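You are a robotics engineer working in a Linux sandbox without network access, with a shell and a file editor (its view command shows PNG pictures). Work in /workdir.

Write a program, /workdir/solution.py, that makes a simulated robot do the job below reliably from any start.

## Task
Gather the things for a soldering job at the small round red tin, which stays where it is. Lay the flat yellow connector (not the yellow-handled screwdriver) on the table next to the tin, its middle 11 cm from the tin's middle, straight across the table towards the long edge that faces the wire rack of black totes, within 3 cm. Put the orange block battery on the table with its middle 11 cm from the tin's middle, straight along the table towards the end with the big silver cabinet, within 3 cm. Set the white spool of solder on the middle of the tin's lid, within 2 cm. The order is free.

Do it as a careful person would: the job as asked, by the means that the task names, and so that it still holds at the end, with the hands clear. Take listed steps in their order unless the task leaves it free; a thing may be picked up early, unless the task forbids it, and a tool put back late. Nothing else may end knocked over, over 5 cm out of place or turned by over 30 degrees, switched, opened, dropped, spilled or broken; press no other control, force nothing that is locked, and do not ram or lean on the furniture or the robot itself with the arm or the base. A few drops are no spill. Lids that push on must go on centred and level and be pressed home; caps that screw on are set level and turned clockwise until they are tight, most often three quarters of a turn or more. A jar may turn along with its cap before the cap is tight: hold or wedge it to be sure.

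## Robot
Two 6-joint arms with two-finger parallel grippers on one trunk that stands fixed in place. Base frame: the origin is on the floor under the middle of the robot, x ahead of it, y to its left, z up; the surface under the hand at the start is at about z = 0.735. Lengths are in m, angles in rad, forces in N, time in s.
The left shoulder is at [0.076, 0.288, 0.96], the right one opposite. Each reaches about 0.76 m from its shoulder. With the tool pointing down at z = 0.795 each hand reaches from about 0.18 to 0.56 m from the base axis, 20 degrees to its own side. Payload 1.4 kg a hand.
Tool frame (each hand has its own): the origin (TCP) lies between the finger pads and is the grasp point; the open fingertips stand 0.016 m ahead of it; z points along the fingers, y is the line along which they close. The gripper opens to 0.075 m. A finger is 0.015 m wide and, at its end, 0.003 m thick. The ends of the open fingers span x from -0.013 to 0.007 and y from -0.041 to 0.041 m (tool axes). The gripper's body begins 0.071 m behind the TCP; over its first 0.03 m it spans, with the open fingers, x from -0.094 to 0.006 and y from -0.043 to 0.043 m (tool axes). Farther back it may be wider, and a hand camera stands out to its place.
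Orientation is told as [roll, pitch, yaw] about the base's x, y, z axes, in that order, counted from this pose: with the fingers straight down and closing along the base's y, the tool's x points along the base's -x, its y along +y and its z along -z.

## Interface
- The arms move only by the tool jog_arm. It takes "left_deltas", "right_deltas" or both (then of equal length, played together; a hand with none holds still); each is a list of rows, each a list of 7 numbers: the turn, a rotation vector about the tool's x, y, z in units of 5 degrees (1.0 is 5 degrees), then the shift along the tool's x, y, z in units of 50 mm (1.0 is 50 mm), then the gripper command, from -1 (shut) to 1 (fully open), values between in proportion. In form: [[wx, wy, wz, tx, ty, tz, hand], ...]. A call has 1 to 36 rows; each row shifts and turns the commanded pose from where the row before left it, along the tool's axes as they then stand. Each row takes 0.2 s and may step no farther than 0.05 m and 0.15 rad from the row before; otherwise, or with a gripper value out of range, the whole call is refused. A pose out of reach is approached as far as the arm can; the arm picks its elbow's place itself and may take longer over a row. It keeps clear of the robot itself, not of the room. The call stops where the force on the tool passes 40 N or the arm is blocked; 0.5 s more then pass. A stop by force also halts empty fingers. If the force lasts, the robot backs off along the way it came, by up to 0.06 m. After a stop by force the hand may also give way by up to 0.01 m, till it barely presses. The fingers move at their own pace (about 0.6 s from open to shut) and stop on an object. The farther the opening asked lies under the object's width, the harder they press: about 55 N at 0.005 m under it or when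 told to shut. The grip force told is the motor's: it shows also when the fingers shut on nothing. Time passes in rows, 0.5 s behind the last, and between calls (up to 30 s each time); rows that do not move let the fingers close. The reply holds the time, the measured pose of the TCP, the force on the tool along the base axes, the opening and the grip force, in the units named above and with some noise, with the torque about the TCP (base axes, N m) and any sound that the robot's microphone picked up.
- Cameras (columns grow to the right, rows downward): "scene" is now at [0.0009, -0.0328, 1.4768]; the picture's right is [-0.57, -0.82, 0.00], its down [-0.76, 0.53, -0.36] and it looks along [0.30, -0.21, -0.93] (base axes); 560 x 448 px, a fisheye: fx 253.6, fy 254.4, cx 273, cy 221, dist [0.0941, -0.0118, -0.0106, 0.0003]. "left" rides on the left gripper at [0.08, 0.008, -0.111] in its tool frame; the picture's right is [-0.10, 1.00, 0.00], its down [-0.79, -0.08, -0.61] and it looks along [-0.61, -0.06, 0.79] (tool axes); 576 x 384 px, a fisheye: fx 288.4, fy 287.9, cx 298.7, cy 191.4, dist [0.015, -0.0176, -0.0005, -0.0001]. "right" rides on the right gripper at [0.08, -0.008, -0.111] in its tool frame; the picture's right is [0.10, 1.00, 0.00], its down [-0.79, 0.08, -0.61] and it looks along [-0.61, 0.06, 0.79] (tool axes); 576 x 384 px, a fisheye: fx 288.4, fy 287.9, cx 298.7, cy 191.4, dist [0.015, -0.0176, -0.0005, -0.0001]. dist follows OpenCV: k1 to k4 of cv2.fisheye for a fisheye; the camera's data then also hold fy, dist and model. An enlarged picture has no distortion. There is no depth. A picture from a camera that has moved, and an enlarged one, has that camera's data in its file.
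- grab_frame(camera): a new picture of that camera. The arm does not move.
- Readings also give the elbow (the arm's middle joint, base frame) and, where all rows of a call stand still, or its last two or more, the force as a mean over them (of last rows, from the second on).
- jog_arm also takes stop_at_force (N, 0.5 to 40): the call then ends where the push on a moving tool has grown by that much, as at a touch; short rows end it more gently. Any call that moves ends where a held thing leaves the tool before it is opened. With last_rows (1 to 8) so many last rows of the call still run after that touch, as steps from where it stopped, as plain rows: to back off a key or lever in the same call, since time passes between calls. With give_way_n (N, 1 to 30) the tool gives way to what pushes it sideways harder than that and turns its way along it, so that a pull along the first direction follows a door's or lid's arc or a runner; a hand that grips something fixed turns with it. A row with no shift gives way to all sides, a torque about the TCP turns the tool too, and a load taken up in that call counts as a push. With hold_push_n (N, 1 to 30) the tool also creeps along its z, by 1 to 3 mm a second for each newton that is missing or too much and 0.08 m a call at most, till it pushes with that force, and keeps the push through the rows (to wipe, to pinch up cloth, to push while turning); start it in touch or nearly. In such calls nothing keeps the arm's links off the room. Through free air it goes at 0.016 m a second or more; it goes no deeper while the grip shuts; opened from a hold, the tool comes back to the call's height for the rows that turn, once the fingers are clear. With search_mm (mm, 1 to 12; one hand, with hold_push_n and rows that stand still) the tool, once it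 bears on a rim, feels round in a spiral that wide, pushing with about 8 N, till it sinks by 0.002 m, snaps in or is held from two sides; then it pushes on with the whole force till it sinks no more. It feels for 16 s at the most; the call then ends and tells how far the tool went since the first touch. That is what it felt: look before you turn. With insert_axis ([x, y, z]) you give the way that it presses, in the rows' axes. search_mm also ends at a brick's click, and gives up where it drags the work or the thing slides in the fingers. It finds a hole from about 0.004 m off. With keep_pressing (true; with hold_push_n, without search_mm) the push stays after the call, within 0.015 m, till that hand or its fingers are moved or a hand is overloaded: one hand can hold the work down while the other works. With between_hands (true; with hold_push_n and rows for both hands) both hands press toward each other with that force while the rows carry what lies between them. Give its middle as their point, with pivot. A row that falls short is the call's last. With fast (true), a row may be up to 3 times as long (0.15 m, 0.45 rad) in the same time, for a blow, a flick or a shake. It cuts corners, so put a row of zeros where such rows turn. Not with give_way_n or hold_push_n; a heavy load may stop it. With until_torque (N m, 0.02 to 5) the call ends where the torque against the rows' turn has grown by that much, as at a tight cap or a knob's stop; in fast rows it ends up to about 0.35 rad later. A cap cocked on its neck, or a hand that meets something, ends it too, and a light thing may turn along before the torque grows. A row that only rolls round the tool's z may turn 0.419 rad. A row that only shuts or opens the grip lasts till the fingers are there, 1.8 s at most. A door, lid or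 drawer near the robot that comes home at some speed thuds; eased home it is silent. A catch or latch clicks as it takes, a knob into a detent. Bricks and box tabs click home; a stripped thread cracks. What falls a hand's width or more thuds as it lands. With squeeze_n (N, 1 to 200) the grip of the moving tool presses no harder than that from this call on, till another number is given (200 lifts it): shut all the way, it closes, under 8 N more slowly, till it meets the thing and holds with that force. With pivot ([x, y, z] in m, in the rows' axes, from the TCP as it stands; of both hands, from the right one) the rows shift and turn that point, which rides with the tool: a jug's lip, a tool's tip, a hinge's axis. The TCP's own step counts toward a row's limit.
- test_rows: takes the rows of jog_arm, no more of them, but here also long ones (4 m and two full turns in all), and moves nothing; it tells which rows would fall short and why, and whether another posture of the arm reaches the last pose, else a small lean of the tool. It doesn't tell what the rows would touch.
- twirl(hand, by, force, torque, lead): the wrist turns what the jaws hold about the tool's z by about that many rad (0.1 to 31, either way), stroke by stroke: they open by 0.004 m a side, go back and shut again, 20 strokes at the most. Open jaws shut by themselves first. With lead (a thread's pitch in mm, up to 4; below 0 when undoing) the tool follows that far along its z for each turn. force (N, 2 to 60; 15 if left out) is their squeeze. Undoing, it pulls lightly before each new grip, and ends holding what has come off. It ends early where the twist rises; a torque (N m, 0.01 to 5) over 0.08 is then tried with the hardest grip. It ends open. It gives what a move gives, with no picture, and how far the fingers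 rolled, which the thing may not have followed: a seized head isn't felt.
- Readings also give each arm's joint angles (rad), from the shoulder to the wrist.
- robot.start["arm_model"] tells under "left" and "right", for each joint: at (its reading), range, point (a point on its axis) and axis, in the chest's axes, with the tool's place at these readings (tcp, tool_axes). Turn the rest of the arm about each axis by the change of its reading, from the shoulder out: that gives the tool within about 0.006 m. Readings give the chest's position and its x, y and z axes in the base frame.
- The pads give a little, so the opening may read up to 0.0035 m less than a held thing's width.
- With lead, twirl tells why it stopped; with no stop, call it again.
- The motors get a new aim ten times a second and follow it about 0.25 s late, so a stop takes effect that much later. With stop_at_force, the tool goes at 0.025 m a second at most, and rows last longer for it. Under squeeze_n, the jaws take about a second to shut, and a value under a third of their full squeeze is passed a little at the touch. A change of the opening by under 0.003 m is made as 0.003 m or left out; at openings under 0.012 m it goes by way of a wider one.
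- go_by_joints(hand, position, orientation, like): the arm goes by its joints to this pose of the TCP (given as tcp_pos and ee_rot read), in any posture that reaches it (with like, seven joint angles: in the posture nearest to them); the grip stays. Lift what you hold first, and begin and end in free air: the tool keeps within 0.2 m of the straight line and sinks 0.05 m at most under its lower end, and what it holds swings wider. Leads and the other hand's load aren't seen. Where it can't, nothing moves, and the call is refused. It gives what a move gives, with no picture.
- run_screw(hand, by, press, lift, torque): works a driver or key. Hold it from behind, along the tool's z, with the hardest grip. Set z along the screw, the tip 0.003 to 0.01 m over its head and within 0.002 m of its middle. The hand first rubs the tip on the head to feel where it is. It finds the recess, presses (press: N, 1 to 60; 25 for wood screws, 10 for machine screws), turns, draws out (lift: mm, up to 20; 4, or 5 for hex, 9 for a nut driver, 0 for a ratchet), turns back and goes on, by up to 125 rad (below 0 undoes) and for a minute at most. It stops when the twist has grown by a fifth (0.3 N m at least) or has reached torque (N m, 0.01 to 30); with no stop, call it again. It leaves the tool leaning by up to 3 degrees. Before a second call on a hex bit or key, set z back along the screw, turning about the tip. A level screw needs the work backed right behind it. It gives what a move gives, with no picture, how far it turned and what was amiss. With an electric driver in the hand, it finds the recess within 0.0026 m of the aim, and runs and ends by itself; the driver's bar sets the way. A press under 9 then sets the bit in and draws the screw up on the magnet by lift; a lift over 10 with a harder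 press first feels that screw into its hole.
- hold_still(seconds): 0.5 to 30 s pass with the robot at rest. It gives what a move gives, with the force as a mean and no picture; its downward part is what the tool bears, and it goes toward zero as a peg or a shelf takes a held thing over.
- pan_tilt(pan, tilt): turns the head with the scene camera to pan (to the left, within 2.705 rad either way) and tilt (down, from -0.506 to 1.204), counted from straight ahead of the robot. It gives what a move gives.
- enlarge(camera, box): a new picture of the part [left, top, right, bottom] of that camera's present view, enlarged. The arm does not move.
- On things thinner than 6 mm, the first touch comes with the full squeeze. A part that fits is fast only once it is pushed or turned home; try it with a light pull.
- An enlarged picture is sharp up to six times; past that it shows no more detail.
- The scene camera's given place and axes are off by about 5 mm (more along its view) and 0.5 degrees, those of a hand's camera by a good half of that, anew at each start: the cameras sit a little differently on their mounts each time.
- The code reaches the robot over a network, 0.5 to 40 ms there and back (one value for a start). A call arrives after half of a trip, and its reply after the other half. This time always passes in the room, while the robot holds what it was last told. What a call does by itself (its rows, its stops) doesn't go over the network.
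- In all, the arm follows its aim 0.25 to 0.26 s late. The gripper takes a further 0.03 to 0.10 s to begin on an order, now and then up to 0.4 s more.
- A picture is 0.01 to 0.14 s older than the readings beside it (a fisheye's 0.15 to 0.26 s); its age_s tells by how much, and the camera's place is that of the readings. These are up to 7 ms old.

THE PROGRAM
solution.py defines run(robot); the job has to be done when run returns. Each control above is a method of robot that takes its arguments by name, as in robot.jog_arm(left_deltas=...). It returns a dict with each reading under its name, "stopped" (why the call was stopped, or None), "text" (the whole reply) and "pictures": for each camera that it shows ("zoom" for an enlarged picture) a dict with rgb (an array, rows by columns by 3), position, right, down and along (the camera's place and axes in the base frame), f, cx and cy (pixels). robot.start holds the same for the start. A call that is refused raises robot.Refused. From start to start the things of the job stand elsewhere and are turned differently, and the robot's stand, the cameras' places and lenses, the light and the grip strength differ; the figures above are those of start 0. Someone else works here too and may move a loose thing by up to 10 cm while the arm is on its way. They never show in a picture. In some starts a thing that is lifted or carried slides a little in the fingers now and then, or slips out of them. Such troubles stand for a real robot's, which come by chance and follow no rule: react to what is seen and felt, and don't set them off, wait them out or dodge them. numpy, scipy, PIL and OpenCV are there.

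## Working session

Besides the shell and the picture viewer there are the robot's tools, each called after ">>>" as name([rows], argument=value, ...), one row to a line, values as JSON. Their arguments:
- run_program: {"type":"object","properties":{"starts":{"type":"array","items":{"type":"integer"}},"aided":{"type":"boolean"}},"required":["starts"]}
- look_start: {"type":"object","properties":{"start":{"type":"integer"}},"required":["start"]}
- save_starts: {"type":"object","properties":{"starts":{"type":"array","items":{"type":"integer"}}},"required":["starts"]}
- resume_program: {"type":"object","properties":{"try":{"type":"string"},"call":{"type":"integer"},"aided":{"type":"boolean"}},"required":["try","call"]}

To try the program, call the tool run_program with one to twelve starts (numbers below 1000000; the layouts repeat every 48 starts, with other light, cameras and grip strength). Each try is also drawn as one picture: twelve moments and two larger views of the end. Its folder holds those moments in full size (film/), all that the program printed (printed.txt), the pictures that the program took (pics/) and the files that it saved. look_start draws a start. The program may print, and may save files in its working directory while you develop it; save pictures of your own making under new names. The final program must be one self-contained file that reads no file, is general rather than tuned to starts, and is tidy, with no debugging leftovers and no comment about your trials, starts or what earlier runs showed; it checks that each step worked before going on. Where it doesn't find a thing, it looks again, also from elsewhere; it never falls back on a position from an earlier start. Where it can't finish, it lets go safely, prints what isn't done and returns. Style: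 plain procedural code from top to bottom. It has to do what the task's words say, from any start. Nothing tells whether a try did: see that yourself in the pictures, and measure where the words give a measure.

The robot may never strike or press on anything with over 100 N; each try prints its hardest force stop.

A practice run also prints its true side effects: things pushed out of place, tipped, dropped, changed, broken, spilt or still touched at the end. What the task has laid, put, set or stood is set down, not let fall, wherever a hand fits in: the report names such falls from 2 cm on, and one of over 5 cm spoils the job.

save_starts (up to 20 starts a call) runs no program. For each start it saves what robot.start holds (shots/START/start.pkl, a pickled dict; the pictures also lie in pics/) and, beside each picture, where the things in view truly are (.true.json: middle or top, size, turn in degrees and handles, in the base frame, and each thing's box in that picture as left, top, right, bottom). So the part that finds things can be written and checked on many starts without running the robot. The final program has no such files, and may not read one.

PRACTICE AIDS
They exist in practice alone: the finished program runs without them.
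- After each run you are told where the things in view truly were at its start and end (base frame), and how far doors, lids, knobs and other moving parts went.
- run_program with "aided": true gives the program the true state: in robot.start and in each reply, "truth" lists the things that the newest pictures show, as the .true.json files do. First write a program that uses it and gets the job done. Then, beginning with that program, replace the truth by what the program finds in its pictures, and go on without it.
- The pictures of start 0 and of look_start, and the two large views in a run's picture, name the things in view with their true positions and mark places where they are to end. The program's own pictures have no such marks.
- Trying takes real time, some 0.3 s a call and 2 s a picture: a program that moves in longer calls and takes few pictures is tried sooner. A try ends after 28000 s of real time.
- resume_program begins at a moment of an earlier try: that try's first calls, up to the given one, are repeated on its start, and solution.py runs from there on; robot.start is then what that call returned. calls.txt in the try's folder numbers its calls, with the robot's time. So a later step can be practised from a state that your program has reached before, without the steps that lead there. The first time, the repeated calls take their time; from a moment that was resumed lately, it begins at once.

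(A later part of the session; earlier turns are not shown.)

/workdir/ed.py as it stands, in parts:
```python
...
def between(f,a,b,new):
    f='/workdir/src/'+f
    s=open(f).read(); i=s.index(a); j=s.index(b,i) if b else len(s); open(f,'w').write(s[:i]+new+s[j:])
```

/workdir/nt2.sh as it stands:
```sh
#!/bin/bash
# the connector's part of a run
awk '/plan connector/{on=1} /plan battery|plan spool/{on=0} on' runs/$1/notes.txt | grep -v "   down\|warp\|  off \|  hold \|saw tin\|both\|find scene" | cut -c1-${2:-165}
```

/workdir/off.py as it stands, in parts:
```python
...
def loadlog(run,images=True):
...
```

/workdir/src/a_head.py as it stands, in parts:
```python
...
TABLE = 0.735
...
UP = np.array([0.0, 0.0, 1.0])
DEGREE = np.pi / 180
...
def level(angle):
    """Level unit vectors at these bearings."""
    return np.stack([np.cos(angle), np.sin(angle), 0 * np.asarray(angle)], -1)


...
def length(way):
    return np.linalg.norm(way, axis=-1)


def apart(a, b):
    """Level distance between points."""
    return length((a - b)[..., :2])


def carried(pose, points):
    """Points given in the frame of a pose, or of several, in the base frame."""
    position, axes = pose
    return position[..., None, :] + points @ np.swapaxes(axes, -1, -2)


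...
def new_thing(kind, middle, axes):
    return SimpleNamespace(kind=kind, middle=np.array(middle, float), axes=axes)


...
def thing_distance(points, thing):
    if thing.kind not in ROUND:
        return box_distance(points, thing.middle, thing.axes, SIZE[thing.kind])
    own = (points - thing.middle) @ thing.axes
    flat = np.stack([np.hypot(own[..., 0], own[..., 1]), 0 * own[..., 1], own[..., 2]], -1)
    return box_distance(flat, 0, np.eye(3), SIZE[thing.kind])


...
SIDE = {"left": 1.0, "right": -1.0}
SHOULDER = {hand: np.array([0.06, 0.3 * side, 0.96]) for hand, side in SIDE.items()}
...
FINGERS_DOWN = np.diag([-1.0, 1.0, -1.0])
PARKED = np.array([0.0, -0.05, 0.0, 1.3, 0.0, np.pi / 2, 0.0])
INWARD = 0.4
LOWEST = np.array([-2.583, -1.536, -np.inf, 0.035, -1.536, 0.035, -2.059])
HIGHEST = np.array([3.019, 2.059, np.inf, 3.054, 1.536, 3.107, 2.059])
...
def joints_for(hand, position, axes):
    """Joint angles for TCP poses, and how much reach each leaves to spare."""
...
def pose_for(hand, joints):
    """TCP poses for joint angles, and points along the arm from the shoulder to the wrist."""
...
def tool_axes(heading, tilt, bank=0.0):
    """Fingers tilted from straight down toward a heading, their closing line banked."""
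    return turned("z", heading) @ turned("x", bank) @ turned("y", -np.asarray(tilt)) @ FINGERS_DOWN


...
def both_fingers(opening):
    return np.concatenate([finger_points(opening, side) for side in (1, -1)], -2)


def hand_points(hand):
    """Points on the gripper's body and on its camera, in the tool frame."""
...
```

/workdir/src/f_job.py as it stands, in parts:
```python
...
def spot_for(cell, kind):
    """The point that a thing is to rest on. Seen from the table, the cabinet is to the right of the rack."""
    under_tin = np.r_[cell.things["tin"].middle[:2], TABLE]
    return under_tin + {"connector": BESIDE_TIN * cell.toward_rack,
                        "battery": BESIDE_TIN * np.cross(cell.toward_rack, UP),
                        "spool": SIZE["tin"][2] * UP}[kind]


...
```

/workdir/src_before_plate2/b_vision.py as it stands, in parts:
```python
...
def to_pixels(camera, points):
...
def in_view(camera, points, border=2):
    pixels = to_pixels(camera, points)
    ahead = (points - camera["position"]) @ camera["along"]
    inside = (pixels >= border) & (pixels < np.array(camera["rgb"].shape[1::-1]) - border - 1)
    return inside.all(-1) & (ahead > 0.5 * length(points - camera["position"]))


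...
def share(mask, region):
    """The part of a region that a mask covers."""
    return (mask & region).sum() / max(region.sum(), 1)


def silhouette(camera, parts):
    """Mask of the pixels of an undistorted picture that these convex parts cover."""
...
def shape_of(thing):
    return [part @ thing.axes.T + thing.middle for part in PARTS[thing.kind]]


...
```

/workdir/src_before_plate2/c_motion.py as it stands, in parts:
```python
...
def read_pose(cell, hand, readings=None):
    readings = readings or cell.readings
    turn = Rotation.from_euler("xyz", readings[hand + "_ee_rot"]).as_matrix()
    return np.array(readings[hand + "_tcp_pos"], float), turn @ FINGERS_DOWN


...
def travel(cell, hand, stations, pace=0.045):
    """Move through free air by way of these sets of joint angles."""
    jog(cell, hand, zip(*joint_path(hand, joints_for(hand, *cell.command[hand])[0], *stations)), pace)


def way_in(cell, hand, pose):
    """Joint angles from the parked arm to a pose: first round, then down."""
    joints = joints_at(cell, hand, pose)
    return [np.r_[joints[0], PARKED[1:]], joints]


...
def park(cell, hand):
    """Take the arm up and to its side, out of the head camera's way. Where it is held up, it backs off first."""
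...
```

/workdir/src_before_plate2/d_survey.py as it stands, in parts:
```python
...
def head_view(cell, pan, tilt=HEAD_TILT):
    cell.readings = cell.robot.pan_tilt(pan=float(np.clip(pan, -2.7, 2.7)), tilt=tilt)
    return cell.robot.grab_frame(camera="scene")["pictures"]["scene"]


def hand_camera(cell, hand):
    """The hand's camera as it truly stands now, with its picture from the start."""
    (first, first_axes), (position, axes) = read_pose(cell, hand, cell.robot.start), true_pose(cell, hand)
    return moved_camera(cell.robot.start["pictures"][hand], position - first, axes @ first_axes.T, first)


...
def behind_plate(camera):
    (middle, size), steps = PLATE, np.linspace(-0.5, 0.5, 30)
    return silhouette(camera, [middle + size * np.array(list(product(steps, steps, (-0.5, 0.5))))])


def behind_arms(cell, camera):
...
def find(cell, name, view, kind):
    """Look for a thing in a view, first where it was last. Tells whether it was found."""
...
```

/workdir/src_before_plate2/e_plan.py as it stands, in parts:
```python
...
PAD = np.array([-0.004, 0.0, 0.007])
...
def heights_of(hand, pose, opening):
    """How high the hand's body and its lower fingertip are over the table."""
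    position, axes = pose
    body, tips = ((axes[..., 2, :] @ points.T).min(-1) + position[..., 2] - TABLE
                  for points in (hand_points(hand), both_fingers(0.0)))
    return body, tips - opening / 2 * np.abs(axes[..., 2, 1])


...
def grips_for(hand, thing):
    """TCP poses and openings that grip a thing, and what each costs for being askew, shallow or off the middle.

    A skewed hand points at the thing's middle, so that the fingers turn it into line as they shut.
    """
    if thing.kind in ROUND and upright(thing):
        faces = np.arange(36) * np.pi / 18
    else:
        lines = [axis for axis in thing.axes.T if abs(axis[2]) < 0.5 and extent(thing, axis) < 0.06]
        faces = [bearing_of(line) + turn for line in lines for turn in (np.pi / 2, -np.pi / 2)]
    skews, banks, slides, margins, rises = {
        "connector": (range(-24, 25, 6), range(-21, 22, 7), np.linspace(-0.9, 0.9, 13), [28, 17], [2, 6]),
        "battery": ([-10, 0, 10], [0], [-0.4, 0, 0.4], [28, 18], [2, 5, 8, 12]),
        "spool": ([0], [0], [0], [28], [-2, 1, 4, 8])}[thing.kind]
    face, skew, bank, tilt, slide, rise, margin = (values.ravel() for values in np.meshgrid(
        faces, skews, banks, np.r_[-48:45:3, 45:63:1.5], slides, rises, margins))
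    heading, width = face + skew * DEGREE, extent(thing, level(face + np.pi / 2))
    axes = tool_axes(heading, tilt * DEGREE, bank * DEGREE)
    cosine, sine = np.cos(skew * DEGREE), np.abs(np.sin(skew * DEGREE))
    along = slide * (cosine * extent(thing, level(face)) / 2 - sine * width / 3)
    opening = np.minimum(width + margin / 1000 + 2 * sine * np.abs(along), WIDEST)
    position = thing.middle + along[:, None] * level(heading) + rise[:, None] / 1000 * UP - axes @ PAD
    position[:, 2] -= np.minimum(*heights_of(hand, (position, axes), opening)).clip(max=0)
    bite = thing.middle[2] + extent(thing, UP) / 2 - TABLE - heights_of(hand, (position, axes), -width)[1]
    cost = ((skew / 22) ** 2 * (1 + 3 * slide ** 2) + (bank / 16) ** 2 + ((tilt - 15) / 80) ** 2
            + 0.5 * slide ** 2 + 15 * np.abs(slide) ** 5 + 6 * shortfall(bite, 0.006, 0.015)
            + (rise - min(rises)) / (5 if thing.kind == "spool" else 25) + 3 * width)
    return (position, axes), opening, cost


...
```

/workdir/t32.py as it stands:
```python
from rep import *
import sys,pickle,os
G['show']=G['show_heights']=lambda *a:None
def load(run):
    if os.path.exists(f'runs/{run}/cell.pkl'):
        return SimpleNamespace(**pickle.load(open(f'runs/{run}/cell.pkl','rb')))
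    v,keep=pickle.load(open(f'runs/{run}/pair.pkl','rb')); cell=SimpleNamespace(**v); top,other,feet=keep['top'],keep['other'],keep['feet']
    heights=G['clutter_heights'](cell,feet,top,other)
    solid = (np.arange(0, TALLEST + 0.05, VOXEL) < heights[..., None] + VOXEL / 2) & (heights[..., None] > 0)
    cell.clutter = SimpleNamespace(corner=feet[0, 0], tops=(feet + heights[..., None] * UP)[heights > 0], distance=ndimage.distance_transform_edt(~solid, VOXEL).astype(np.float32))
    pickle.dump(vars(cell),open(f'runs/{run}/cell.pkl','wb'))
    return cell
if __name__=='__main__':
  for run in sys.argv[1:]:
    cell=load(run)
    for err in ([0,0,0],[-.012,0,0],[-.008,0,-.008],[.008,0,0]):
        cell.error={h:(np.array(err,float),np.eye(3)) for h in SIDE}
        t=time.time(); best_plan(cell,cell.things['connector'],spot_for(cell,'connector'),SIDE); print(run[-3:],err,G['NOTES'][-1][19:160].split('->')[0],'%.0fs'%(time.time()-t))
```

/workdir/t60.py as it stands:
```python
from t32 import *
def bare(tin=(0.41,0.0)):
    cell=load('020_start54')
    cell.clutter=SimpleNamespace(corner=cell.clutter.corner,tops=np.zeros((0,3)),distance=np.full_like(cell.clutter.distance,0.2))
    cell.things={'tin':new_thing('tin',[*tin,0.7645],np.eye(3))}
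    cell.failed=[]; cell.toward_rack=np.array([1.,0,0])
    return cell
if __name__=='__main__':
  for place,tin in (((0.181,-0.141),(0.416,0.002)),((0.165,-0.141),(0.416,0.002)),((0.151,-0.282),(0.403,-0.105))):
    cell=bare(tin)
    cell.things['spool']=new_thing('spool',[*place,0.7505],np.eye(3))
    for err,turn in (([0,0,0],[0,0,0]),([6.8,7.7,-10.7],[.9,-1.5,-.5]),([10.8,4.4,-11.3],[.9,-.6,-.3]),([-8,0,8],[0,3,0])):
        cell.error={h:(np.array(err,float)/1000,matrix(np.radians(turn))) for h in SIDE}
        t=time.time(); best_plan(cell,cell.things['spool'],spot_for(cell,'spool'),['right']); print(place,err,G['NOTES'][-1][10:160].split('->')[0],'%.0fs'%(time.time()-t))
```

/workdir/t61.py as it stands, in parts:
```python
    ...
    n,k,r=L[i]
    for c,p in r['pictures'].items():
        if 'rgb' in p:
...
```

```bash
cd /workdir && sed -n 110,300p src/b_vision.py
```

```text
        return [(hue >= 6.5) & (hue < 26) & (strength > 0.48) & (value > 0.1)]
    if kind == "connector":
        yellow = (hue > 43) & (hue < 75) & (strength > 0.38)
        lit = yellow & (value > 0.25)
        return [lit, lit | (hue > 52) & (hue < 75) & (strength > 0.1) & (value > 0.75), yellow & (value > 0.1)]
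    grey = strength < 0.22
    white = np.percentile(value * grey, 99.5)
    return [grey & (value > part * white) for part in (0.9, 0.8, 0.7, 0.6, 0.5)]


def with_black_cap(rgb, orange, hidden):
    """Masks of the battery as a whole; from straight above, its cap is all that shows."""
    value = hue_strength_value(rgb)[2]
    darks = [(value < part * np.median(value[~hidden])) & ~hidden for part in (0.4, 0.6) if not hidden.all()]
    return [ndimage.binary_fill_holes(grown(grown(orange | dark, 2), -2)) for dark in darks]


def snapped(camera, mask):
    """The mask grown or shrunk a little, so that it just covers the edge that the picture shows there."""
    if mask.all() or not mask.any():
        return mask
    reach = int(0.03 * camera["f"])
    beyond = (ndimage.distance_transform_edt(~mask) - ndimage.distance_transform_edt(mask)).round()
    steepness = ndimage.gaussian_gradient_magnitude(np.log(camera["rgb"].mean(-1) + 10), 2)
    shifts = np.unique(beyond[np.abs(beyond) < reach])
    return beyond < shifts[np.argmax(ndimage.median(steepness, beyond, shifts))] + 4


def patches(mask, least):
    """The connected patches of a mask that have at least so many pixels, as masks."""
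    count, labels, stats, _ = cv2.connectedComponentsWithStats(mask.astype(np.uint8))
    return [labels == i for i in range(1, count) if stats[i, cv2.CC_STAT_AREA] >= least]


def middle_pixel(patch):
    return np.argwhere(patch).mean(0)[::-1]


def rim_pixels(rgb, patch, holes, hidden):
    """Points on the edge round a patch, without those where a shadow or something else cuts it off."""
    rims = cv2.findContours(patch.astype(np.uint8), cv2.RETR_LIST if holes else cv2.RETR_EXTERNAL,
                            cv2.CHAIN_APPROX_NONE)[0]
    pixels = np.concatenate(rims)[:, 0]
    inner = ((pixels > 3) & (pixels < np.array(patch.shape[::-1]) - 4)).all(1)
    pixels = pixels[inner & ~grown(hidden, 2)[pixels[:, 1], pixels[:, 0]]]
    pixels = pixels[::max(1, len(pixels) // 100)]
    soft = cv2.GaussianBlur(patch.astype(np.float32), (0, 0), 1.5)
    inward = np.stack([cv2.Sobel(soft, -1, 1, 0), cv2.Sobel(soft, -1, 0, 1)], -1)[pixels[:, 1], pixels[:, 0]]
    inward /= np.linalg.norm(inward, axis=1, keepdims=True) + 1e-9
    steps = np.linspace(-3, 3, 13)
    crossing = pixels[:, None] + steps[:, None] * inward[:, None]
    colours = np.array([ndimage.map_coordinates(plane, crossing.T[::-1], float, order=1) for plane in rgb.transpose(2, 0, 1)])
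    change = (np.diff(colours, axis=1) ** 2).sum(0) ** 2 + 1e-9
    pixels = pixels + ((steps[1:] - 0.25) @ change / change.sum(0))[:, None] * inward
    contrast = length((colours[:, -1] - colours[:, 0]).T)
    return pixels[contrast > 8]


def outlines(camera, kind, near, within, hidden):
    """Patches of the thing's colour and of about its size near a place, with their rims as rays."""
    distance = np.linalg.norm(near - camera["position"])
    pixel = distance * ((near - camera["position"]) @ camera["along"] / distance) ** 1.5 / camera["f"]
    size = np.sort(SIZE[kind])
    found, masks = [], [("colour", mask) for mask in colour_masks(camera["rgb"], kind)]
    if kind == "battery":
        masks += [("whole", mask) for mask in with_black_cap(camera["rgb"], masks[0][1], hidden)]
    for shows, mask in masks:
        mask = cv2.morphologyEx(mask.astype(np.uint8), cv2.MORPH_OPEN, np.ones((3, 3), np.uint8))
        for patch in patches(mask, 0.2 * size[0] * size[1] / pixel ** 2):
            close = length(camera["position"] + distance * to_rays(camera, middle_pixel(patch)) - near) < within
            new = all((patch ^ other.patch).sum() > 0.02 * patch.sum() for other in found)
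            if close and new and patch.sum() * pixel ** 2 < 3 * size[1] * size[2]:
                rim = to_rays(camera, rim_pixels(camera["rgb"], patch, kind == "spool", hidden))
                found.append(SimpleNamespace(camera=camera, patch=patch, shows=shows, hidden=hidden, rim=rim))
    return [outline for outline in found if len(outline.rim) > 20]


def edge_outlines(camera, thing, hidden):
    """The sharp edges round where a thing should be, as one outline; they last where a shadow spoils its colour."""
    near = grown(silhouette(camera, shape_of(thing)), 0.08 * camera["f"])
    edges = (cv2.Canny(cv2.GaussianBlur(camera["rgb"], (0, 0), 1.5), 8, 24, L2gradient=True) > 0) & near & ~hidden
    rim = to_rays(camera, np.argwhere(edges)[::6, ::-1])
    return [SimpleNamespace(camera=camera, patch=edges, shows="edges", hidden=hidden, rim=rim)] * (len(rim) > 20)


# --------------------------------------------------- fitting shapes to rims

def rim_gaps(eye, rim, thing):
    """For each outline that the thing shows, how far outside of it each ray passes."""
    ahead = thing.middle - eye
    distance = np.linalg.norm(ahead)
    across = np.cross(ahead, [0.31, 0.83, 0.46])
    view = np.stack([across, np.cross(ahead, across), ahead], 1)
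    view /= np.linalg.norm(view, axis=0)
    seen = rim @ view
    seen = distance * seen[:, :2] / seen[:, 2:]
    gaps = []
    for part in PARTS[thing.kind]:
        points = (part @ thing.axes.T + ahead) @ view
        points = distance * points[:, :2] / np.maximum(points[:, 2:], 1e-3)
        hull = points[cv2.convexHull((1000 * points).astype(np.float32), returnPoints=False)[:, 0]]
        normals = (np.roll(hull, -1, 0) - hull)[:, ::-1] * [1, -1]
        normals /= np.linalg.norm(normals, axis=1, keepdims=True) + 1e-12
        gaps.append((seen @ normals.T - (hull * normals).sum(1)).max(1))
    if thing.kind in ROUND:
        joint, facing = np.minimum(*gaps[:2]), gaps[int(ahead @ thing.axes[:, 2] > 0)]
        gaps = [joint] if thing.kind == "tin" else [joint, facing, gaps[2]]
    return np.array(gaps)


def best_fit(gaps_for, spread, start=None, scales=(0.008, 0.003, 0.001, 0.0005)):
    """The values, expected within their spread of zero, that lay the outlines on the rims.

    gaps_for(values) gives a list of rim_gaps. Rays that fit no outline count less and less.
    """
    spread = np.array(spread, float)
    values = np.zeros(len(spread)) if start is None else np.array(start, float)
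    for scale in np.repeat(scales, 4):
        parts = [np.abs(gaps).argmin(0) for gaps in gaps_for(values)]

        def misses(trial):
            return np.concatenate([gaps[part, np.arange(len(part))] for gaps, part in zip(gaps_for(trial), parts)])

        miss = misses(values)
        slopes = np.array([misses(values + step) - miss for step in 1e-4 * np.eye(len(values))]) / 1e-4
        weighted = slopes * 0.3 * scale ** 2 / (scale ** 2 + 0.5 * miss ** 2) ** 2
        values = values - np.linalg.solve(weighted @ slopes.T + np.diag(spread ** -2),
                                          weighted @ miss + values / spread ** 2)
    return values


def expected_patch(outline, thing):
    """The mask that a thing would give in the place of an outline's patch."""
    camera, parts = outline.camera, shape_of(thing)
    expected = whole = silhouette(camera, parts[:2])
    above = (camera["position"] - thing.middle) @ thing.axes[:, 2]
    if thing.kind == "spool":
        expected = silhouette(camera, [parts[int(above < 0)]]) & ~silhouette(camera, parts[2:])
    elif thing.kind == "battery" and outline.shows == "colour" and above > SIZE["battery"][2] / 2:
        expected = whole & ~silhouette(camera, parts[1:])
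    if outline.shows == "edges":
        return (whole & ~grown(whole, -1)) | (expected & ~grown(expected, -1))
    return expected


def match(outline, thing, strictness=2.0):
    """From 0 to 1: how well a thing explains an outline. The strictness tells how much a missing part counts."""
    covered = share(grown(outline.patch, 3), expected_patch(outline, thing) & ~outline.hidden)
    if outline.shows == "edges":
        return 0.85 * covered ** 2
    fitting = (np.abs(rim_gaps(outline.camera["position"], outline.rim, thing)).min(0) < 0.0012).mean()
    inside = share(grown(silhouette(outline.camera, shape_of(thing)), 2), outline.patch)
    return fitting * inside * covered ** strictness


def likeliest_ray(outline, thing):
    """The ray to the thing's middle if it is moved across the picture to where it best overlaps the patch."""
    weights = np.where(grown(outline.patch, 2), 1, np.where(outline.hidden, 0, -0.5))[::3, ::3]
    overlap = signal.correlate(weights, 1.0 * expected_patch(outline, thing)[::3, ::3], method="fft")
    shift = np.array(np.unravel_index(overlap.argmax(), overlap.shape)) - weights.shape + 1
    return to_rays(outline.camera, to_pixels(outline.camera, thing.middle) + 3 * shift[::-1])


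def shifted(thing, values):
    """The thing slid along the table by two values and turned by the third."""
    return new_thing(thing.kind, thing.middle + [values[0], values[1], 0], turned("z", values[2]) @ thing.axes)


def resting_fit(outline, kind, ground):
    """The thing at rest on a level ground that best explains an outline, and how well it does."""
    eye = outline.camera["position"]
    best = (0.0, None)
    for rest in RESTS[kind]:
        thing = new_thing(kind, np.zeros(3), rest)
        height = ground + extent(thing, UP) / 2
        thing.middle = at_height(eye, to_rays(outline.camera, middle_pixel(outline.patch)), height)
        count = 1 if kind in ROUND and upright(thing) else 4 if upright(thing) else 8
        for angle in np.arange(count) * np.pi / 4:
            first = shifted(thing, [0, 0, angle])
            first.middle = at_height(eye, likeliest_ray(outline, first), height)
            values = best_fit(lambda trial: [rim_gaps(eye, outline.rim, shifted(first, trial))], [0.03, 0.03, 1],
                              scales=(0.004, 0.002, 0.001, 0.0005))
            fitted = shifted(first, values)
            score = match(outline, fitted) - (0 if upright(thing) else 0.12)
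            if score > best[0]:
                best = (score, fitted)
        if best[0] > 0.85:
            break
    return best
```

```bash
cd /workdir && cat > t62.py <<'EOF'
from t60 import *
L=loadlog('runs/055_start198',False)
start=L[0][2]
for c in start['pictures'].values(): c['rgb']=np.zeros((384,576,3),np.uint8)
cell=bare(); cell.robot=SimpleNamespace(start=start); cell.error={h:(np.zeros(3),np.eye(3)) for h in SIDE}
def put(hand,pose):
    r=dict(start)
    for h in SIDE:
        p=pose if h==hand else pose_for(h,PARKED)[:2]
        r[h+'_tcp_pos']=p[0]; r[h+'_ee_rot']=Rotation.from_matrix(p[1]@FINGERS_DOWN).as_euler('xyz')
    cell.readings=r
ys=np.arange(-0.5,0.11,0.05)
def virt(cam,p):
    a=p-cam['position']; a/=length(a); r=np.cross(cam['down'],a); r/=length(r)
    return dict(position=cam['position'],along=a,right=r,down=np.cross(a,r),f=600,cx=150,cy=150,rgb=np.zeros((300,300,3),np.uint8))
def vis(reach,inward,turn,tilt,x=0.152,up=0.02):
    hand='right'; b=inward
    pose=SHOULDER[hand]+reach*level(b)+up*UP, tool_axes(b+turn,tilt*DEGREE)
    j,sp=joints_for(hand,*pose); put(hand,pose); cam=hand_camera(cell,hand)
    out=[]
    for y in ys:
        th=new_thing('spool',[x,y,0.7505],np.eye(3)); v=virt(cam,th.middle)
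        hid=behind_arms(cell,v)|behind_plate(v)
        s=silhouette(v,shape_of(th))
        out.append(int(100*(1-share(hid,s))) if in_view(cam,th.middle,20) and to_pixels(cam,th.middle)[1]<310 else 0)
    print('%-22s'%str((reach,inward,turn,tilt)),'margin %.2f spare %.3f'%(np.minimum(j-LOWEST,HIGHEST-j).min(),sp),'cam',cam['position']*100,' '.join('%3d'%o for o in out))
print(ys*100)
for a in [(0.26,0.4,-1.2,0),(0.26,0.4,1.2,0),(0.26,0.4,1.7,-20),(0.26,0.4,-1.7,-20),(0.32,0.4,1.7,-20),(0.32,0.4,-1.7,-20),(0.32,0.4,1.8,-30),(0.32,0.4,-1.8,-30),(0.3,0.4,-1.9,-15),(0.3,0.4,1.9,-15),(0.3,0.2,1.9,-20),(0.3,0.2,-1.9,-20),(0.32,0.4,-1.9,-40),(0.32,0.4,1.9,-40),(0.36,0.4,-1.9,-30),(0.36,0.4,1.9,-30)]: vis(*a)
EOF
python t62.py
```

```text
[-50. -45. -40. -35. -30. -25. -20. -15. -10.  -5.  -0.   5.  10.]
(0.26, 0.4, -1.2, 0)   margin 0.22 spare 0.149 cam [ 23.8 -14.7 109.2]  58  43  41  42  41   0   0   0   0   0   0   0   0
(0.26, 0.4, 1.2, 0)    margin 0.22 spare 0.149 cam [ 31.  -27.8 109.2]   0   0   0   0   0  57  58  59  51   5   6  25  45
(0.26, 0.4, 1.7, -20)  margin 0.23 spare 0.171 cam [ 32.5 -22.6 111.2] 100  69  60  59  58  48   2  44  60  60  45   0   0
(0.26, 0.4, -1.7, -20) margin 0.23 spare 0.171 cam [ 28.2 -16.5 111.2]   0   0   0  13  49  50  49  49  50   0   0   0   0
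(0.32, 0.4, 1.7, -20)  margin 0.23 spare 0.129 cam [ 38.  -20.3 111.2] 100  78  71  69  69  68  31   0   3  50  42   0   0
(0.32, 0.4, -1.7, -20) margin 0.23 spare 0.129 cam [ 33.7 -14.2 111.2]   0   3  34  63  62  61  61  60  60   0   0   0   0
(0.32, 0.4, 1.8, -30)  margin 0.29 spare 0.145 cam [ 36.9 -18.1 111.7] 100  75  69  68  67  29   0   0  16   0   0   0   0
(0.32, 0.4, -1.8, -30) margin 0.29 spare 0.145 cam [ 34.4 -16.4 111.7]   0   7   0   2  40  62  61  61  61  61   0   0   0
(0.3, 0.4, -1.9, -15)  margin 0.30 spare 0.158 cam [ 32.5 -13.6 110.9]   0   0   0  10  56  60  59  58  58   0   0   0   0
(0.3, 0.4, 1.9, -15)   margin 0.30 spare 0.158 cam [ 37.5 -21.4 110.9] 100  78  70  69  68  57   0  33  68  70  70  42   0
(0.3, 0.2, 1.9, -20)   margin 0.32 spare 0.163 cam [ 38.  -26.8 111.2] 100  81  70  68  68  12   0  15  59  27   0   0   0
(0.3, 0.2, -1.9, -20)  margin 0.32 spare 0.163 cam [ 35.1 -20.3 111.2]   0   0   0   6  58  63  63  63  64   0   0   0   0
(0.32, 0.4, -1.9, -40) margin 0.37 spare 0.166 cam [ 34.7 -18.7 111.7]   0   0   0   0   0  16  61  62  63  63  64  63   0
(0.32, 0.4, 1.9, -40)  margin 0.37 spare 0.166 cam [ 35.4 -16.2 111.7]  98  71  67  65  29   0   0   0   0   0   0   0   0
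(0.36, 0.4, -1.9, -30) margin 0.35 spare 0.129 cam [ 38.2 -14.7 111.7]   0   0   3   0  35  68  68  68  68  68  69   0   0
(0.36, 0.4, 1.9, -30)  margin 0.35 spare 0.129 cam [ 40.7 -16.4 111.7] 100  80  74  73  72  24   0   0   0   0   0   0   0
```

```bash
cd /workdir && cp -r src src_before_search && cat ed.py && cat > e3.py <<'EOF'
from ed import *
between('d_survey.py','def survey(cell, kinds):','# ----------------------------------------------- the table','''def search_by_hand(cell, kinds):
    """Look round with the hands, also under the plate. Their readings are off, so the nearest sight counts."""
    sights = []
    for hand, turn in product(SIDE, (-1.85, 1.85)):
        bearing = -SIDE[hand] * INWARD
        pose = SHOULDER[hand] + 0.3 * level(bearing) + 0.02 * UP, tool_axes(bearing + turn, -15 * DEGREE)
        travel(cell, hand, way_in(cell, hand, pose))
        cell.readings = cell.robot.hold_still(seconds=1.0)
        view = cell.robot.grab_frame(camera=hand)["pictures"][hand]
        sights += [(cell.things.pop(kind), view["position"]) for kind in kinds if find(cell, hand, view, kind)]
        park(cell, hand)
    for thing, _ in sorted(sights, key=lambda sight: -apart(sight[0].middle, sight[1])):
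        cell.things[thing.kind] = thing


def survey(cell, kinds):
    """Find these things with the head from several sides, then with the hands. Tells which are missing."""
    missing = list(kinds)
    for pan in cell.home_pan, -0.8, 0.8:
        if missing:
            view = head_view(cell, pan)
            missing = [kind for kind in missing if not find(cell, "scene", view, kind)]
    if missing:
        cell.things = {kind: thing for kind, thing in cell.things.items() if kind not in missing}
        search_by_hand(cell, missing)
    return [kind for kind in missing if kind not in cell.things]


''')
EOF
python e3.py; sed -n '/^def search_by_hand/,/^def bare_table/p' src/d_survey.py; ls runs | grep -i "start36$\|start84$\|start132$\|start228$"
```

```text
def sub(f,a,b,n=1):
    f='/workdir/src/'+f
    s=open(f).read(); assert s.count(a)>=1,(f,a); open(f,'w').write(s.replace(a,b) if n==0 else s.replace(a,b,n))
def between(f,a,b,new):
    f='/workdir/src/'+f
    s=open(f).read(); i=s.index(a); j=s.index(b,i) if b else len(s); open(f,'w').write(s[:i]+new+s[j:])
def search_by_hand(cell, kinds):
    """Look round with the hands, also under the plate. Their readings are off, so the nearest sight counts."""
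    sights = []
    for hand, turn in product(SIDE, (-1.85, 1.85)):
        bearing = -SIDE[hand] * INWARD
        pose = SHOULDER[hand] + 0.3 * level(bearing) + 0.02 * UP, tool_axes(bearing + turn, -15 * DEGREE)
        travel(cell, hand, way_in(cell, hand, pose))
        cell.readings = cell.robot.hold_still(seconds=1.0)
        view = cell.robot.grab_frame(camera=hand)["pictures"][hand]
        sights += [(cell.things.pop(kind), view["position"]) for kind in kinds if find(cell, hand, view, kind)]
        park(cell, hand)
    for thing, _ in sorted(sights, key=lambda sight: -apart(sight[0].middle, sight[1])):
        cell.things[thing.kind] = thing


def survey(cell, kinds):
    """Find these things with the head from several sides, then with the hands. Tells which are missing."""
    missing = list(kinds)
    for pan in cell.home_pan, -0.8, 0.8:
        if missing:
            view = head_view(cell, pan)
            missing = [kind for kind in missing if not find(cell, "scene", view, kind)]
    if missing:
        cell.things = {kind: thing for kind, thing in cell.things.items() if kind not in missing}
        search_by_hand(cell, missing)
    return [kind for kind in missing if kind not in cell.things]


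# ----------------------------------------------- the table and its clutter

def bare_table(top, free, tin):
007_start36
008_start36
009_start36
014_start84
032_start132
034_start132
035_start132
```

```bash
cd /workdir && grep -i "spool\|tin \[" runs/035_start132/notes.txt | grep -v "ease\|down\|hold \|  off" | cut -c1-200 | head -30; python - <<'EOF'
import json,glob
for f in glob.glob('/workdir/shots/36/pics/*scene*.true.json'):
    d=json.load(open(f))
    for t in (d if isinstance(d,list) else d.get('things',d)): print({k:v for k,v in t.items() if k in('name','centre','middle','size','yaw')})
EOF
ls runs/035_start132 | head -30
```

```text
[14] find scene tin [635.7 -13.7 764.5] yaw 7  err [ -4.3 -13.7] trueyaw 90.0 0.96
[26] find scene spool [735.8 -10.7 750.5] yaw 1  err [  8.8 -15.7] trueyaw -162.0 1.0
[27] find scene tin [647.5 -15.4 764.5] yaw 3  err [  7.5 -15.4] trueyaw 90.0 0.98
[45]   saw spool (0.99, 'colour', array([  8.5,  -7.5, -11.1,   1.2,  -0.3,  -0.1,  -1.7,   2.1,   0.5]))
[50]   saw spool (0.87, 'colour', array([ 0.3, -3.3, -1.2, -0.3, -0.1, -0.3, -0. ,  0.8, -0.3]))
{'name': 'thermocouple connector', 'centre': [0.312, -0.072, 0.746], 'size': [0.026, 0.083, 0.022], 'yaw': 76.0}
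{'name': 'work table', 'size': [2.1, 0.45], 'yaw': 90.0}
{'name': 'block battery', 'centre': [0.593, -0.176, 0.759], 'size': [0.026, 0.017, 0.048], 'yaw': 103.0}
{'name': 'solder spool', 'centre': [0.727, 0.005, 0.75], 'size': [0.058, 0.058, 0.031], 'yaw': -162.0}
{'name': 'flux tin lid', 'centre': [0.64, 0.0, 0.788], 'size': [0.055, 0.054, 0.012], 'yaw': 90.0}
{'name': 'usb plug', 'centre': [0.392, -0.211, 0.738], 'size': [0.034, 0.014, 0.007], 'yaw': 100.0}
{'name': 'power adapter', 'centre': [0.445, -0.152, 0.749], 'size': [0.078, 0.042, 0.028], 'yaw': -120.0}
{'name': 'screwdriver', 'centre': [0.411, 0.302, 0.747], 'size': [0.175, 0.029, 0.025], 'yaw': 20.0}
{'name': 'stepper motor', 'centre': [0.42, -0.045, 0.764], 'size': [0.035, 0.035, 0.058], 'yaw': 100.0}
{'name': 'motor connector', 'centre': [0.525, 0.214, 0.745], 'size': [0.062, 0.052, 0.02], 'yaw': 90.0}
{'name': 'data plug', 'centre': [0.524, -0.335, 0.739], 'size': [0.014, 0.038, 0.008], 'yaw': 90.0}
{'name': 'flux tin', 'centre': [0.64, 0.0, 0.763], 'size': [0.05, 0.05, 0.056], 'yaw': 90.0}
{'name': 'carton lid', 'centre': [0.426, 0.452, 0.77]}
{'name': 'small carton', 'centre': [0.412, 0.452, 0.753], 'size': [0.15, 0.13, 0.036], 'yaw': 90.0}
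{'name': 'usb cable', 'centre': [0.59, -0.425, 0.737]}
{'name': 'rubber grommet', 'centre': [0.671, -0.375, 0.738], 'size': [0.022, 0.022, 0.006], 'yaw': 90.0}
calls.txt
cell.pkl
dbg_01_edge.jpg
dbg_02_bare.jpg
dbg_03_heights.jpg
film
film.png
fits.jpg
log.pkl
notes.txt
pics
printed.txt
sights.pkl
solution.py
```

```bash
cd /workdir && cat > t63.py <<'EOF'
from t60 import *
import re
src=open('src/e_plan.py').read()
def variant(a,b):
    assert a in src
    exec(src.replace(a,b),G)
cell=load('035_start132'); cell.failed=[]
print({k:t.middle for k,t in cell.things.items()})
for name,b in (('base','([0], [0], [0], [28], [-2, 1, 4, 8])'),('slide','([0], [0], [0,-0.2,-0.4], [28], [-2, 1, 4, 8,12])'),('bank','([0], [-20,-10,0,10,20], [0,-0.2,-0.4], [28], [-2, 1, 4, 8,12])')):
    variant('([0], [0], [0], [28], [-2, 1, 4, 8])',b)
    for err in ([8,-15,0],[8,-10,-11],[0,0,0]):
        cell.error={h:(np.array(err,float)/1000,np.eye(3)) for h in SIDE}
        for part in (1,0.5):
            th=cell.things['spool']; spot=spot_for(cell,'spool') if part==1 else np.array([0.66,0.1,TABLE])
            t=time.time(); G['best_plan'](cell,th,spot,SIDE); print(name,err,part,G['NOTES'][-1][10:160].split('->')[0],'%.0fs'%(time.time()-t))
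EOF
python t63.py
```

```text
{'tin': array([ 0.6, -0. ,  0.8]), 'spool': array([ 0.7, -0. ,  0.8]), 'battery': array([ 0.6, -0.2,  0.8]), 'connector': array([ 0.3, -0.1,  0.7])}
base [8, -15, 0] 1 pool None 0s
base [8, -15, 0] 0.5 pool None 0s
base [8, -10, -11] 1 pool None 0s
base [8, -10, -11] 0.5 pool None 0s
base [0, 0, 0] 1 pool None 0s
base [0, 0, 0] 0.5 pool None 0s
slide [8, -15, 0] 1 pool None 0s
slide [8, -15, 0] 0.5 pool None 0s
slide [8, -10, -11] 1 pool None 0s
slide [8, -10, -11] 0.5 pool None 0s
slide [0, 0, 0] 1 pool None 0s
slide [0, 0, 0] 0.5 pool None 0s
bank [8, -15, 0] 1 pool None 1s
bank [8, -15, 0] 0.5 pool None 1s
bank [8, -10, -11] 1 pool None 1s
bank [8, -10, -11] 0.5 pool None 1s
bank [0, 0, 0] 1 pool None 1s
bank [0, 0, 0] 0.5 pool None 1s
```

```bash
cd /workdir && cat > t64.py <<'EOF'
from t60 import *
cell=bare((0.64,0.0)); th=new_thing('spool',[0.727,0.005,0.7505],np.eye(3)); cell.things['spool']=th
cell.error={h:(np.zeros(3),np.eye(3)) for h in SIDE}
hand='left'; rng=np.random.default_rng(0)
for smax in (0,0.006,0.012,0.018):
  for bmax in (0,15,30):
    N=150000
    head=rng.uniform(-90,10,N); tilt=rng.uniform(35,80,N); bank=rng.uniform(-bmax,bmax,N); sl=-rng.uniform(0,smax,N); rise=rng.uniform(-0.002,0.014,N)
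    axes=tool_axes(head*DEGREE,tilt*DEGREE,bank*DEGREE)
    pos=th.middle+sl[:,None]*level(head*DEGREE)+rise[:,None]*UP-axes@PAD
    j,sp=joints_for(hand,pos,axes); m=np.minimum(j-LOWEST,HIGHEST-j).min(-1)
    body,tips=heights_of(hand,(pos,axes),0.072)
    ok=(sp>0.002)&(m>0.03)&(body>0)&(tips>0)
    idx=np.nonzero(ok)[0]
    if not len(idx): print(smax,bmax,'none'); continue
    P=(pos[idx],axes[idx])
    g=np.minimum(thing_distance(carried(P,hand_points(hand)),cell.things['tin']).min(-1),thing_distance(carried(P,both_fingers(0.072)),cell.things['tin']).min(-1))
    sc=np.minimum(g,(sp[idx]-0.002)*3)
    k=sc.argmax(); i=idx[k]
    print(smax,bmax,len(idx),'gap %.1f spare %.1f body %.1f tips %.1f head %.0f tilt %.0f bank %.0f slide %.1f rise %.1f margin %.2f'%(g[k]*1e3,sp[i]*1e3,body[i]*1e3,tips[i]*1e3,head[i],tilt[i],bank[i],sl[i]*1e3,rise[i]*1e3,m[i]))
EOF
python t64.py
```

```text
0 0 none
0 15 none
0 30 54 gap 2.1 spare 4.3 body 0.8 tips 1.6 head -6 tilt 57 bank -25 slide -0.0 rise 13.8 margin 0.46
0.006 0 27 gap -6.0 spare 2.4 body 2.5 tips 16.8 head -24 tilt 59 bank 0 slide -4.9 rise 13.6 margin 0.40
0.006 15 29 gap -0.5 spare 3.1 body 1.1 tips 7.5 head -18 tilt 58 bank -15 slide -5.9 rise 13.8 margin 0.43
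0.006 30 142 gap 2.4 spare 4.3 body 1.3 tips 0.0 head -13 tilt 57 bank -27 slide -3.4 rise 13.5 margin 0.46
0.012 0 170 gap -5.2 spare 2.5 body 4.4 tips 16.8 head -15 tilt 58 bank 0 slide -9.2 rise 13.7 margin 0.40
0.012 15 229 gap 0.9 spare 3.6 body 6.0 tips 7.4 head -15 tilt 56 bank -15 slide -9.4 rise 13.9 margin 0.44
0.012 30 339 gap 3.1 spare 4.9 body 6.0 tips 0.5 head -14 tilt 55 bank -25 slide -10.8 rise 12.7 margin 0.48
0.018 0 646 gap -4.7 spare 2.1 body 8.4 tips 15.3 head -12 tilt 57 bank 0 slide -15.4 rise 12.3 margin 0.39
0.018 15 695 gap 0.5 spare 3.9 body 4.1 tips 7.3 head -14 tilt 57 bank -15 slide -7.9 rise 13.8 margin 0.45
0.018 30 687 gap 3.9 spare 8.0 body 5.3 tips 0.5 head -14 tilt 56 bank -27 slide -11.4 rise 13.7 margin 0.56
```

```bash
cd /workdir && cat x_drag.py x_drag2.py; for d in runs/*; do if [ -f $d/solution.py ] && grep -q "def drag\|drag_" $d/solution.py; then echo $d; fi; done | head -20
```

```text
KIND_BY_TIN = lambda cell: 'spool' if cell.things['tin'].middle[0] > 0.55 else 'connector'

def tr(kind):
    t = TRUTH.get(NAME[kind]); return np.array(t['centre']) * 1000, t['yaw'], t.get('tilt')

def gather(cell):
    survey(cell, SIZE); map_clutter(cell)
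    kind = KIND_BY_TIN(cell); thing = cell.things[kind]
    best = None
    for hand in SIDE:
        ahead = bearing_of(thing.middle - SHOULDER[hand])
        skew, tilt, roll, slide = np.array(list(product(range(-30, 31, 10), range(30, 66, 5), range(-105, 106, 15), (0.3, 0.6)))).T
        axes = tool_axes(ahead + skew * DEGREE, tilt * DEGREE) @ turned('z', roll * DEGREE)
        way = thing.axes[:, 0] * np.sign(thing.axes[0, 0]) if kind == 'connector' else level(ahead)
        top = thing.middle + (extent(thing, UP) / 2 + 0.003) * UP - slide[:, None] * extent(thing, way) / 2 * way
        pose = top - axes @ [0, 0, 0.016], axes
        cost = reach_cost(cell, hand, pose) + table_cost(hand, pose) + (tilt / 60) ** 2
        cost = cost + column_cost(cell, hand, pose, 0.0 * tilt, kind, np.linspace(0.02, FAR_LOOK, 6))
        i = cost.argmin()
        print(hand, 'cost', cost[i], 'skew', skew[i], 'tilt', tilt[i], 'roll', roll[i], 'slide', slide[i], 'spare', joints_for(hand, *picked(pose, i))[1])
        if best is None or cost[i] < best[0]:
            best = cost[i], hand, picked(pose, i), ahead
    cost, hand, pose, ahead = best
    pickle.dump({k: v for k, v in vars(cell).items() if k not in ('robot', 'readings')}, open('cell.pkl', 'wb'))
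    assert np.isfinite(cost)
    hold = hold_of(thing, pose)
    station = lambda back: backed(cell, hand, pose_on(cell.things[kind], hold), back)
    travel(cell, hand, way_in(cell, hand, station(FAR_LOOK)))
    print(correct_hand(cell, hand, [kind, 'tin'], 1))
    ease(cell, hand, station(NEAR_LOOK), 0.004)
    print(correct_hand(cell, hand, [kind, 'tin'], 0.5), cell.error[hand][0] * 1000)
    set_opening(cell, hand, 0)
    ease(cell, hand, raised(cell, hand, station(0), 0.015), 0.004)
    print('above', true_pose(cell, hand)[0] * 1000, tr(kind))
    print(sink(cell, hand, 0.05))
    print('touch', true_pose(cell, hand)[0] * 1000, tr(kind), cell.readings[hand + '_force'])
    cell.robot.grab_frame(camera=hand)
    p, R = cell.command[hand]
    jog(cell, hand, [(p - 0.012 * UP, R)], 0.004, 2)
    print('press', true_pose(cell, hand)[0] * 1000, tr(kind), cell.readings[hand + '_force'])
    for k in range(5):
        p, R = cell.command[hand]
        jog(cell, hand, [(p - 0.008 * level(ahead + (0 if kind == 'connector' else -SIDE[hand] * 0.9)), R)], 0.004, 1)
        print('drag', true_pose(cell, hand)[0] * 1000, tr(kind), cell.readings[hand + '_force'])
    cell.robot.grab_frame(camera=hand)
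    lift(cell, hand, 0.08)
    print('end', tr(kind))
    park(cell, hand)
def tr(kind):
    t = TRUTH.get(NAME[kind]); return np.array(t['centre']) * 1000, t['yaw']

def gather(cell):
    survey(cell, SIZE); map_clutter(cell)
    kind, hand = 'connector', 'left'
    first = True
    for tilt, roll, opening, push, sign in [(0, 0, 0, .008, 1), (30, 0, 0, .008, -1), (45, 0, 0, .008, 1), (45, 0, 0.008, .008, -1), (45, 90, 0, .008, 1), (45, 0, 0, .02, -1), (45, 20, 0, .008, 1)]:
        thing = cell.things[kind]
        way = thing.axes[:, 0] * np.sign(thing.axes[0, 0])
        axes = tool_axes(bearing_of(way), tilt * DEGREE) @ turned('z', roll * DEGREE)
        top = thing.middle + (extent(thing, UP) / 2 + 0.003) * UP - sign * 0.006 * way
        hold = hold_of(thing, (top - axes @ [0, 0, 0.016], axes))
        station = lambda back: backed(cell, hand, pose_on(cell.things[kind], hold), back)
        set_opening(cell, hand, WIDEST)
        if first:
            travel(cell, hand, way_in(cell, hand, station(FAR_LOOK))); first = False
        else:
            travel(cell, hand, [joints_at(cell, hand, station(FAR_LOOK))], 0.02)
        correct_hand(cell, hand, [kind, 'tin'], 1)
        ease(cell, hand, station(NEAR_LOOK), 0.004)
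        correct_hand(cell, hand, [kind, 'tin'], 0.5)
        set_opening(cell, hand, opening)
        ease(cell, hand, raised(cell, hand, station(0), 0.015), 0.004)
        sink(cell, hand, 0.05)
        p, R = cell.command[hand]
        jog(cell, hand, [(p - push * UP, R)], 0.004, 2)
        a, c = true_pose(cell, hand)[0], tr(kind)[0]
        p, R = cell.command[hand]
        jog(cell, hand, [(p + sign * 0.022 * way, R)], 0.003, 2)
        print(tilt, roll, opening, push, 'hand', (true_pose(cell, hand)[0] - a) * 1000, 'thing', tr(kind)[0] - c, tr(kind)[1], 'z', a[2] * 1000, cell.readings[hand + '_force'])
        cell.things[kind] = shifted(cell.things[kind], np.r_[(tr(kind)[0] - c)[:2] / 1000, 0])
        lift(cell, hand, 0.08)
    park(cell, hand)
```

```bash
cd /workdir && ./nt2.sh 055_start198 | grep -v ease | head -20; cat > t65.py <<'EOF'
from t60 import *
src=open('src/e_plan.py').read()
A='(range(-24, 25, 6), range(-21, 22, 7), np.linspace(-0.9, 0.9, 13), [28, 17], [2, 6])'
def variant(b):
    assert A in src
    exec(src.replace(A,b),G)
cell=load('020_start54'); cell.failed=[]
print({k:t.middle*1000 for k,t in cell.things.items()})
for name,b in (('base',A),('bank','(range(-24, 25, 6), range(-35, 36, 7), np.linspace(-0.9, 0.9, 13), [28, 17], [2, 6])'),('skew','(range(-36, 37, 6), range(-21, 22, 7), np.linspace(-0.9, 0.9, 13), [28, 17], [2, 6])'),('slide','(range(-24, 25, 6), range(-21, 22, 7), np.linspace(-1.05, 1.05, 15), [28, 17], [2, 6])')):
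    variant(b)
    for err in ([0,0,0],[-6,0,7],[-12,0,15],[-12,0,0],[-16,0,-10]):
        cell.error={h:(np.array(err,float)/1000,np.eye(3)) for h in SIDE}
        th=cell.things['connector']; spot=spot_for(cell,'connector')
        t=time.time(); G['best_plan'](cell,th,spot,SIDE); print(name,err,G['NOTES'][-1][19:160].split('->')[0],'%.0fs'%(time.time()-t))
EOF
python t65.py
```

```text
[41] plan connector right cost 9.8 (place 0.9) [705.8 -47.4 756.5] head 4 tilt 51 bank 14 pad [-9.3 -3.   9.3] open 60 gaps [ 7.3 15.5 12.3] spare 8 -> [ 520.  -106.
[114] plan connector right cost 10.5 (place 1.1) [705.7 -47.5 756.5] head 4 tilt 51 bank 14 pad [-9.3 -3.   9.3] open 60 gaps [ 6.2 16.9 12.3] spare 8 -> [ 522.7 -10
[117]   saw connector (0.53, 'colour', array([ 6.1, 10.8, 15.3,  2.8, -4.5,  1.3, -0.8, -2.2,  1.7]))
[117]   saw connector (0.54, 'colour', array([ 3.7, 11.4, 13.7,  2.5, -5.3,  1.4, -0.8, -2.4,  2.2]))
[117]   error [ 3.7 11.4 13.7] [ 2.5 -5.3  1.4]
[117] plan connector right cost 14.9 (place 0.9) [709.8 -50.  758.8] head 6 tilt 54 bank 21 pad [-4.6 -1.5 12. ] open 57 gaps [ 9.3 14.9  4.9] spare 8 -> [517.3 -95.
[120]   saw connector (0.7, 'colour', array([ 0.1, -1.6,  0.4, -0.2,  0. , -0.2, -0.2,  0.4, -0.4]))
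[120]   saw connector (0.69, 'colour', array([ 0.6, -1.7,  0.7, -0.2,  0.2, -0.2, -0.1,  0.3, -0.5]))
[120]   error [ 3.8  9.8 14.1] [ 2.3 -5.3  1.2]
[127]   saw connector (0.6, 'colour', array([-11.3,  -1.9,   8.6,   0.1,   0.7,  -0.2,   2.4,   1. ,   0.4]))
[127]   saw connector (0.47, 'colour', array([-10.4,  -2.7,   8.5,   0.3,   0.8,  -0.1,   2.1,   0.6,   0.4]))
[127]   error [-7.5  7.9 22.8] [ 2.4 -4.6  1. ]
[127] plan connector right cost 20.8 (place 1.2) [702.3 -49.6 758. ] head 6 tilt 54 bank 21 pad [-13.9  -4.5  11.1] open 52 gaps [4.7 9.4 4. ] spare 4 -> [ 521.2 -11
[133]   saw connector (-0.24, 'colour', array([ -0.6,  -0.7, -15. ,   0.3,   1.2,  -0.1,   0.1,   0.2,   0.5]))
[133]   unseen connector hidden
[136]   lowered [ 1.5  0.7 -2.5] height -5.0306980803327406e-14 spare 4.370625359759961 [2.4 1.2 0.2]
[137]   grip 0.0252 55.7
[140]   held at [717.8 -52.7 767.9] yaw -12   0.4
[140]   placing 1.43 [ 517.7 -109.3  760.8] head 68 tilt 51 bank 21
[143]   unseen tin hidden
{'tin': array([417.4, -85.7, 764.5]), 'spool': array([ 225.2, -163.7,  750.5]), 'battery': array([378.8,  85.4, 759. ]), 'connector': array([711.4, -38.1, 746. ])}
base [0, 0, 0] right cost 7.9 (place 0.8) [698.7 -39.5 756.4] head 5 tilt 50 bank 14 pad [-4.6 -1.5  8.9] open 57 gaps [11.1 15.8 15.8] spare 7  6s
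base [-6, 0, 7] right cost 10.0 (place 0.9) [693.8 -40.  756.8] head 5 tilt 50 bank 14 pad [-9.3 -3.   9.3] open 60 gaps [ 8.4 13.9 16.1] spare 6  5s
base [-12, 0, 15] right cost 11.6 (place 0.9) [684.1 -40.8 757.5] head 5 tilt 50 bank 14 pad [-18.6  -6.   10. ] open 66 gaps [ 6.7 12.7 16.8] spare 9  4s
base [-12, 0, 0] right cost 11.5 (place 0.9) [684.1 -40.8 757.5] head 5 tilt 50 bank 14 pad [-18.6  -6.   10. ] open 66 gaps [ 6.7 12.7 16.8] spare 10  5s
base [-16, 0, -10] right cost 12.6 (place 0.9) [684.1 -40.8 757.5] head 5 tilt 50 bank 14 pad [-18.6  -6.   10. ] open 66 gaps [ 6.7 12.7 16.8] spare 7  4s
bank [0, 0, 0] right cost 7.9 (place 0.8) [698.7 -39.5 756.4] head 5 tilt 50 bank 14 pad [-4.6 -1.5  8.9] open 57 gaps [11.1 15.8 15.8] spare 7  7s
bank [-6, 0, 7] right cost 10.0 (place 0.9) [693.8 -40.  756.8] head 5 tilt 50 bank 14 pad [-9.3 -3.   9.3] open 60 gaps [ 8.4 13.9 16.1] spare 6  6s
bank [-12, 0, 15] right cost 11.6 (place 0.9) [684.1 -40.8 757.5] head 5 tilt 50 bank 14 pad [-18.6  -6.   10. ] open 66 gaps [ 6.7 12.7 16.8] spare 9  5s
bank [-12, 0, 0] right cost 11.5 (place 0.9) [684.1 -40.8 757.5] head 5 tilt 50 bank 14 pad [-18.6  -6.   10. ] open 66 gaps [ 6.7 12.7 16.8] spare 10  6s
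bank [-16, 0, -10] right cost 12.6 (place 0.9) [684.1 -40.8 757.5] head 5 tilt 50 bank 14 pad [-18.6  -6.   10. ] open 66 gaps [ 6.7 12.7 16.8] spare 7  5s
skew [0, 0, 0] right cost 7.9 (place 0.8) [698.7 -39.5 756.4] head 5 tilt 50 bank 14 pad [-4.6 -1.5  8.9] open 57 gaps [11.1 15.8 15.8] spare 7  7s
skew [-6, 0, 7] right cost 10.0 (place 0.9) [693.8 -40.  756.8] head 5 tilt 50 bank 14 pad [-9.3 -3.   9.3] open 60 gaps [ 8.4 13.9 16.1] spare 6  7s
skew [-12, 0, 15] right cost 11.6 (place 0.9) [684.1 -40.8 757.5] head 5 tilt 50 bank 14 pad [-18.6  -6.   10. ] open 66 gaps [ 6.7 12.7 16.8] spare 9  5s
skew [-12, 0, 0] right cost 11.5 (place 0.9) [684.1 -40.8 757.5] head 5 tilt 50 bank 14 pad [-18.6  -6.   10. ] open 66 gaps [ 6.7 12.7 16.8] spare 10  6s
skew [-16, 0, -10] right cost 12.6 (place 0.9) [684.1 -40.8 757.5] head 5 tilt 50 bank 14 pad [-18.6  -6.   10. ] open 66 gaps [ 6.7 12.7 16.8] spare 7  5s
slide [0, 0, 0] right cost 7.9 (place 0.8) [698.7 -39.5 756.4] head 5 tilt 50 bank 14 pad [-4.6 -1.5  8.9] open 57 gaps [11.1 15.8 15.8] spare 7  7s
slide [-6, 0, 7] right cost 10.0 (place 0.9) [693.8 -40.  756.8] head 5 tilt 50 bank 14 pad [-9.3 -3.   9.3] open 60 gaps [ 8.4 13.9 16.1] spare 6  6s
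slide [-12, 0, 15] right cost 11.6 (place 0.9) [684.1 -40.8 757.5] head 5 tilt 50 bank 14 pad [-18.6  -6.   10. ] open 66 gaps [ 6.7 12.7 16.8] spare 9  5s
slide [-12, 0, 0] right cost 11.5 (place 0.9) [684.1 -40.8 757.5] head 5 tilt 50 bank 14 pad [-18.6  -6.   10. ] open 66 gaps [ 6.7 12.7 16.8] spare 10  5s
slide [-16, 0, -10] right cost 12.6 (place 0.9) [684.1 -40.8 757.5] head 5 tilt 50 bank 14 pad [-18.6  -6.   10. ] open 66 gaps [ 6.7 12.7 16.8] spare 7  4s
```

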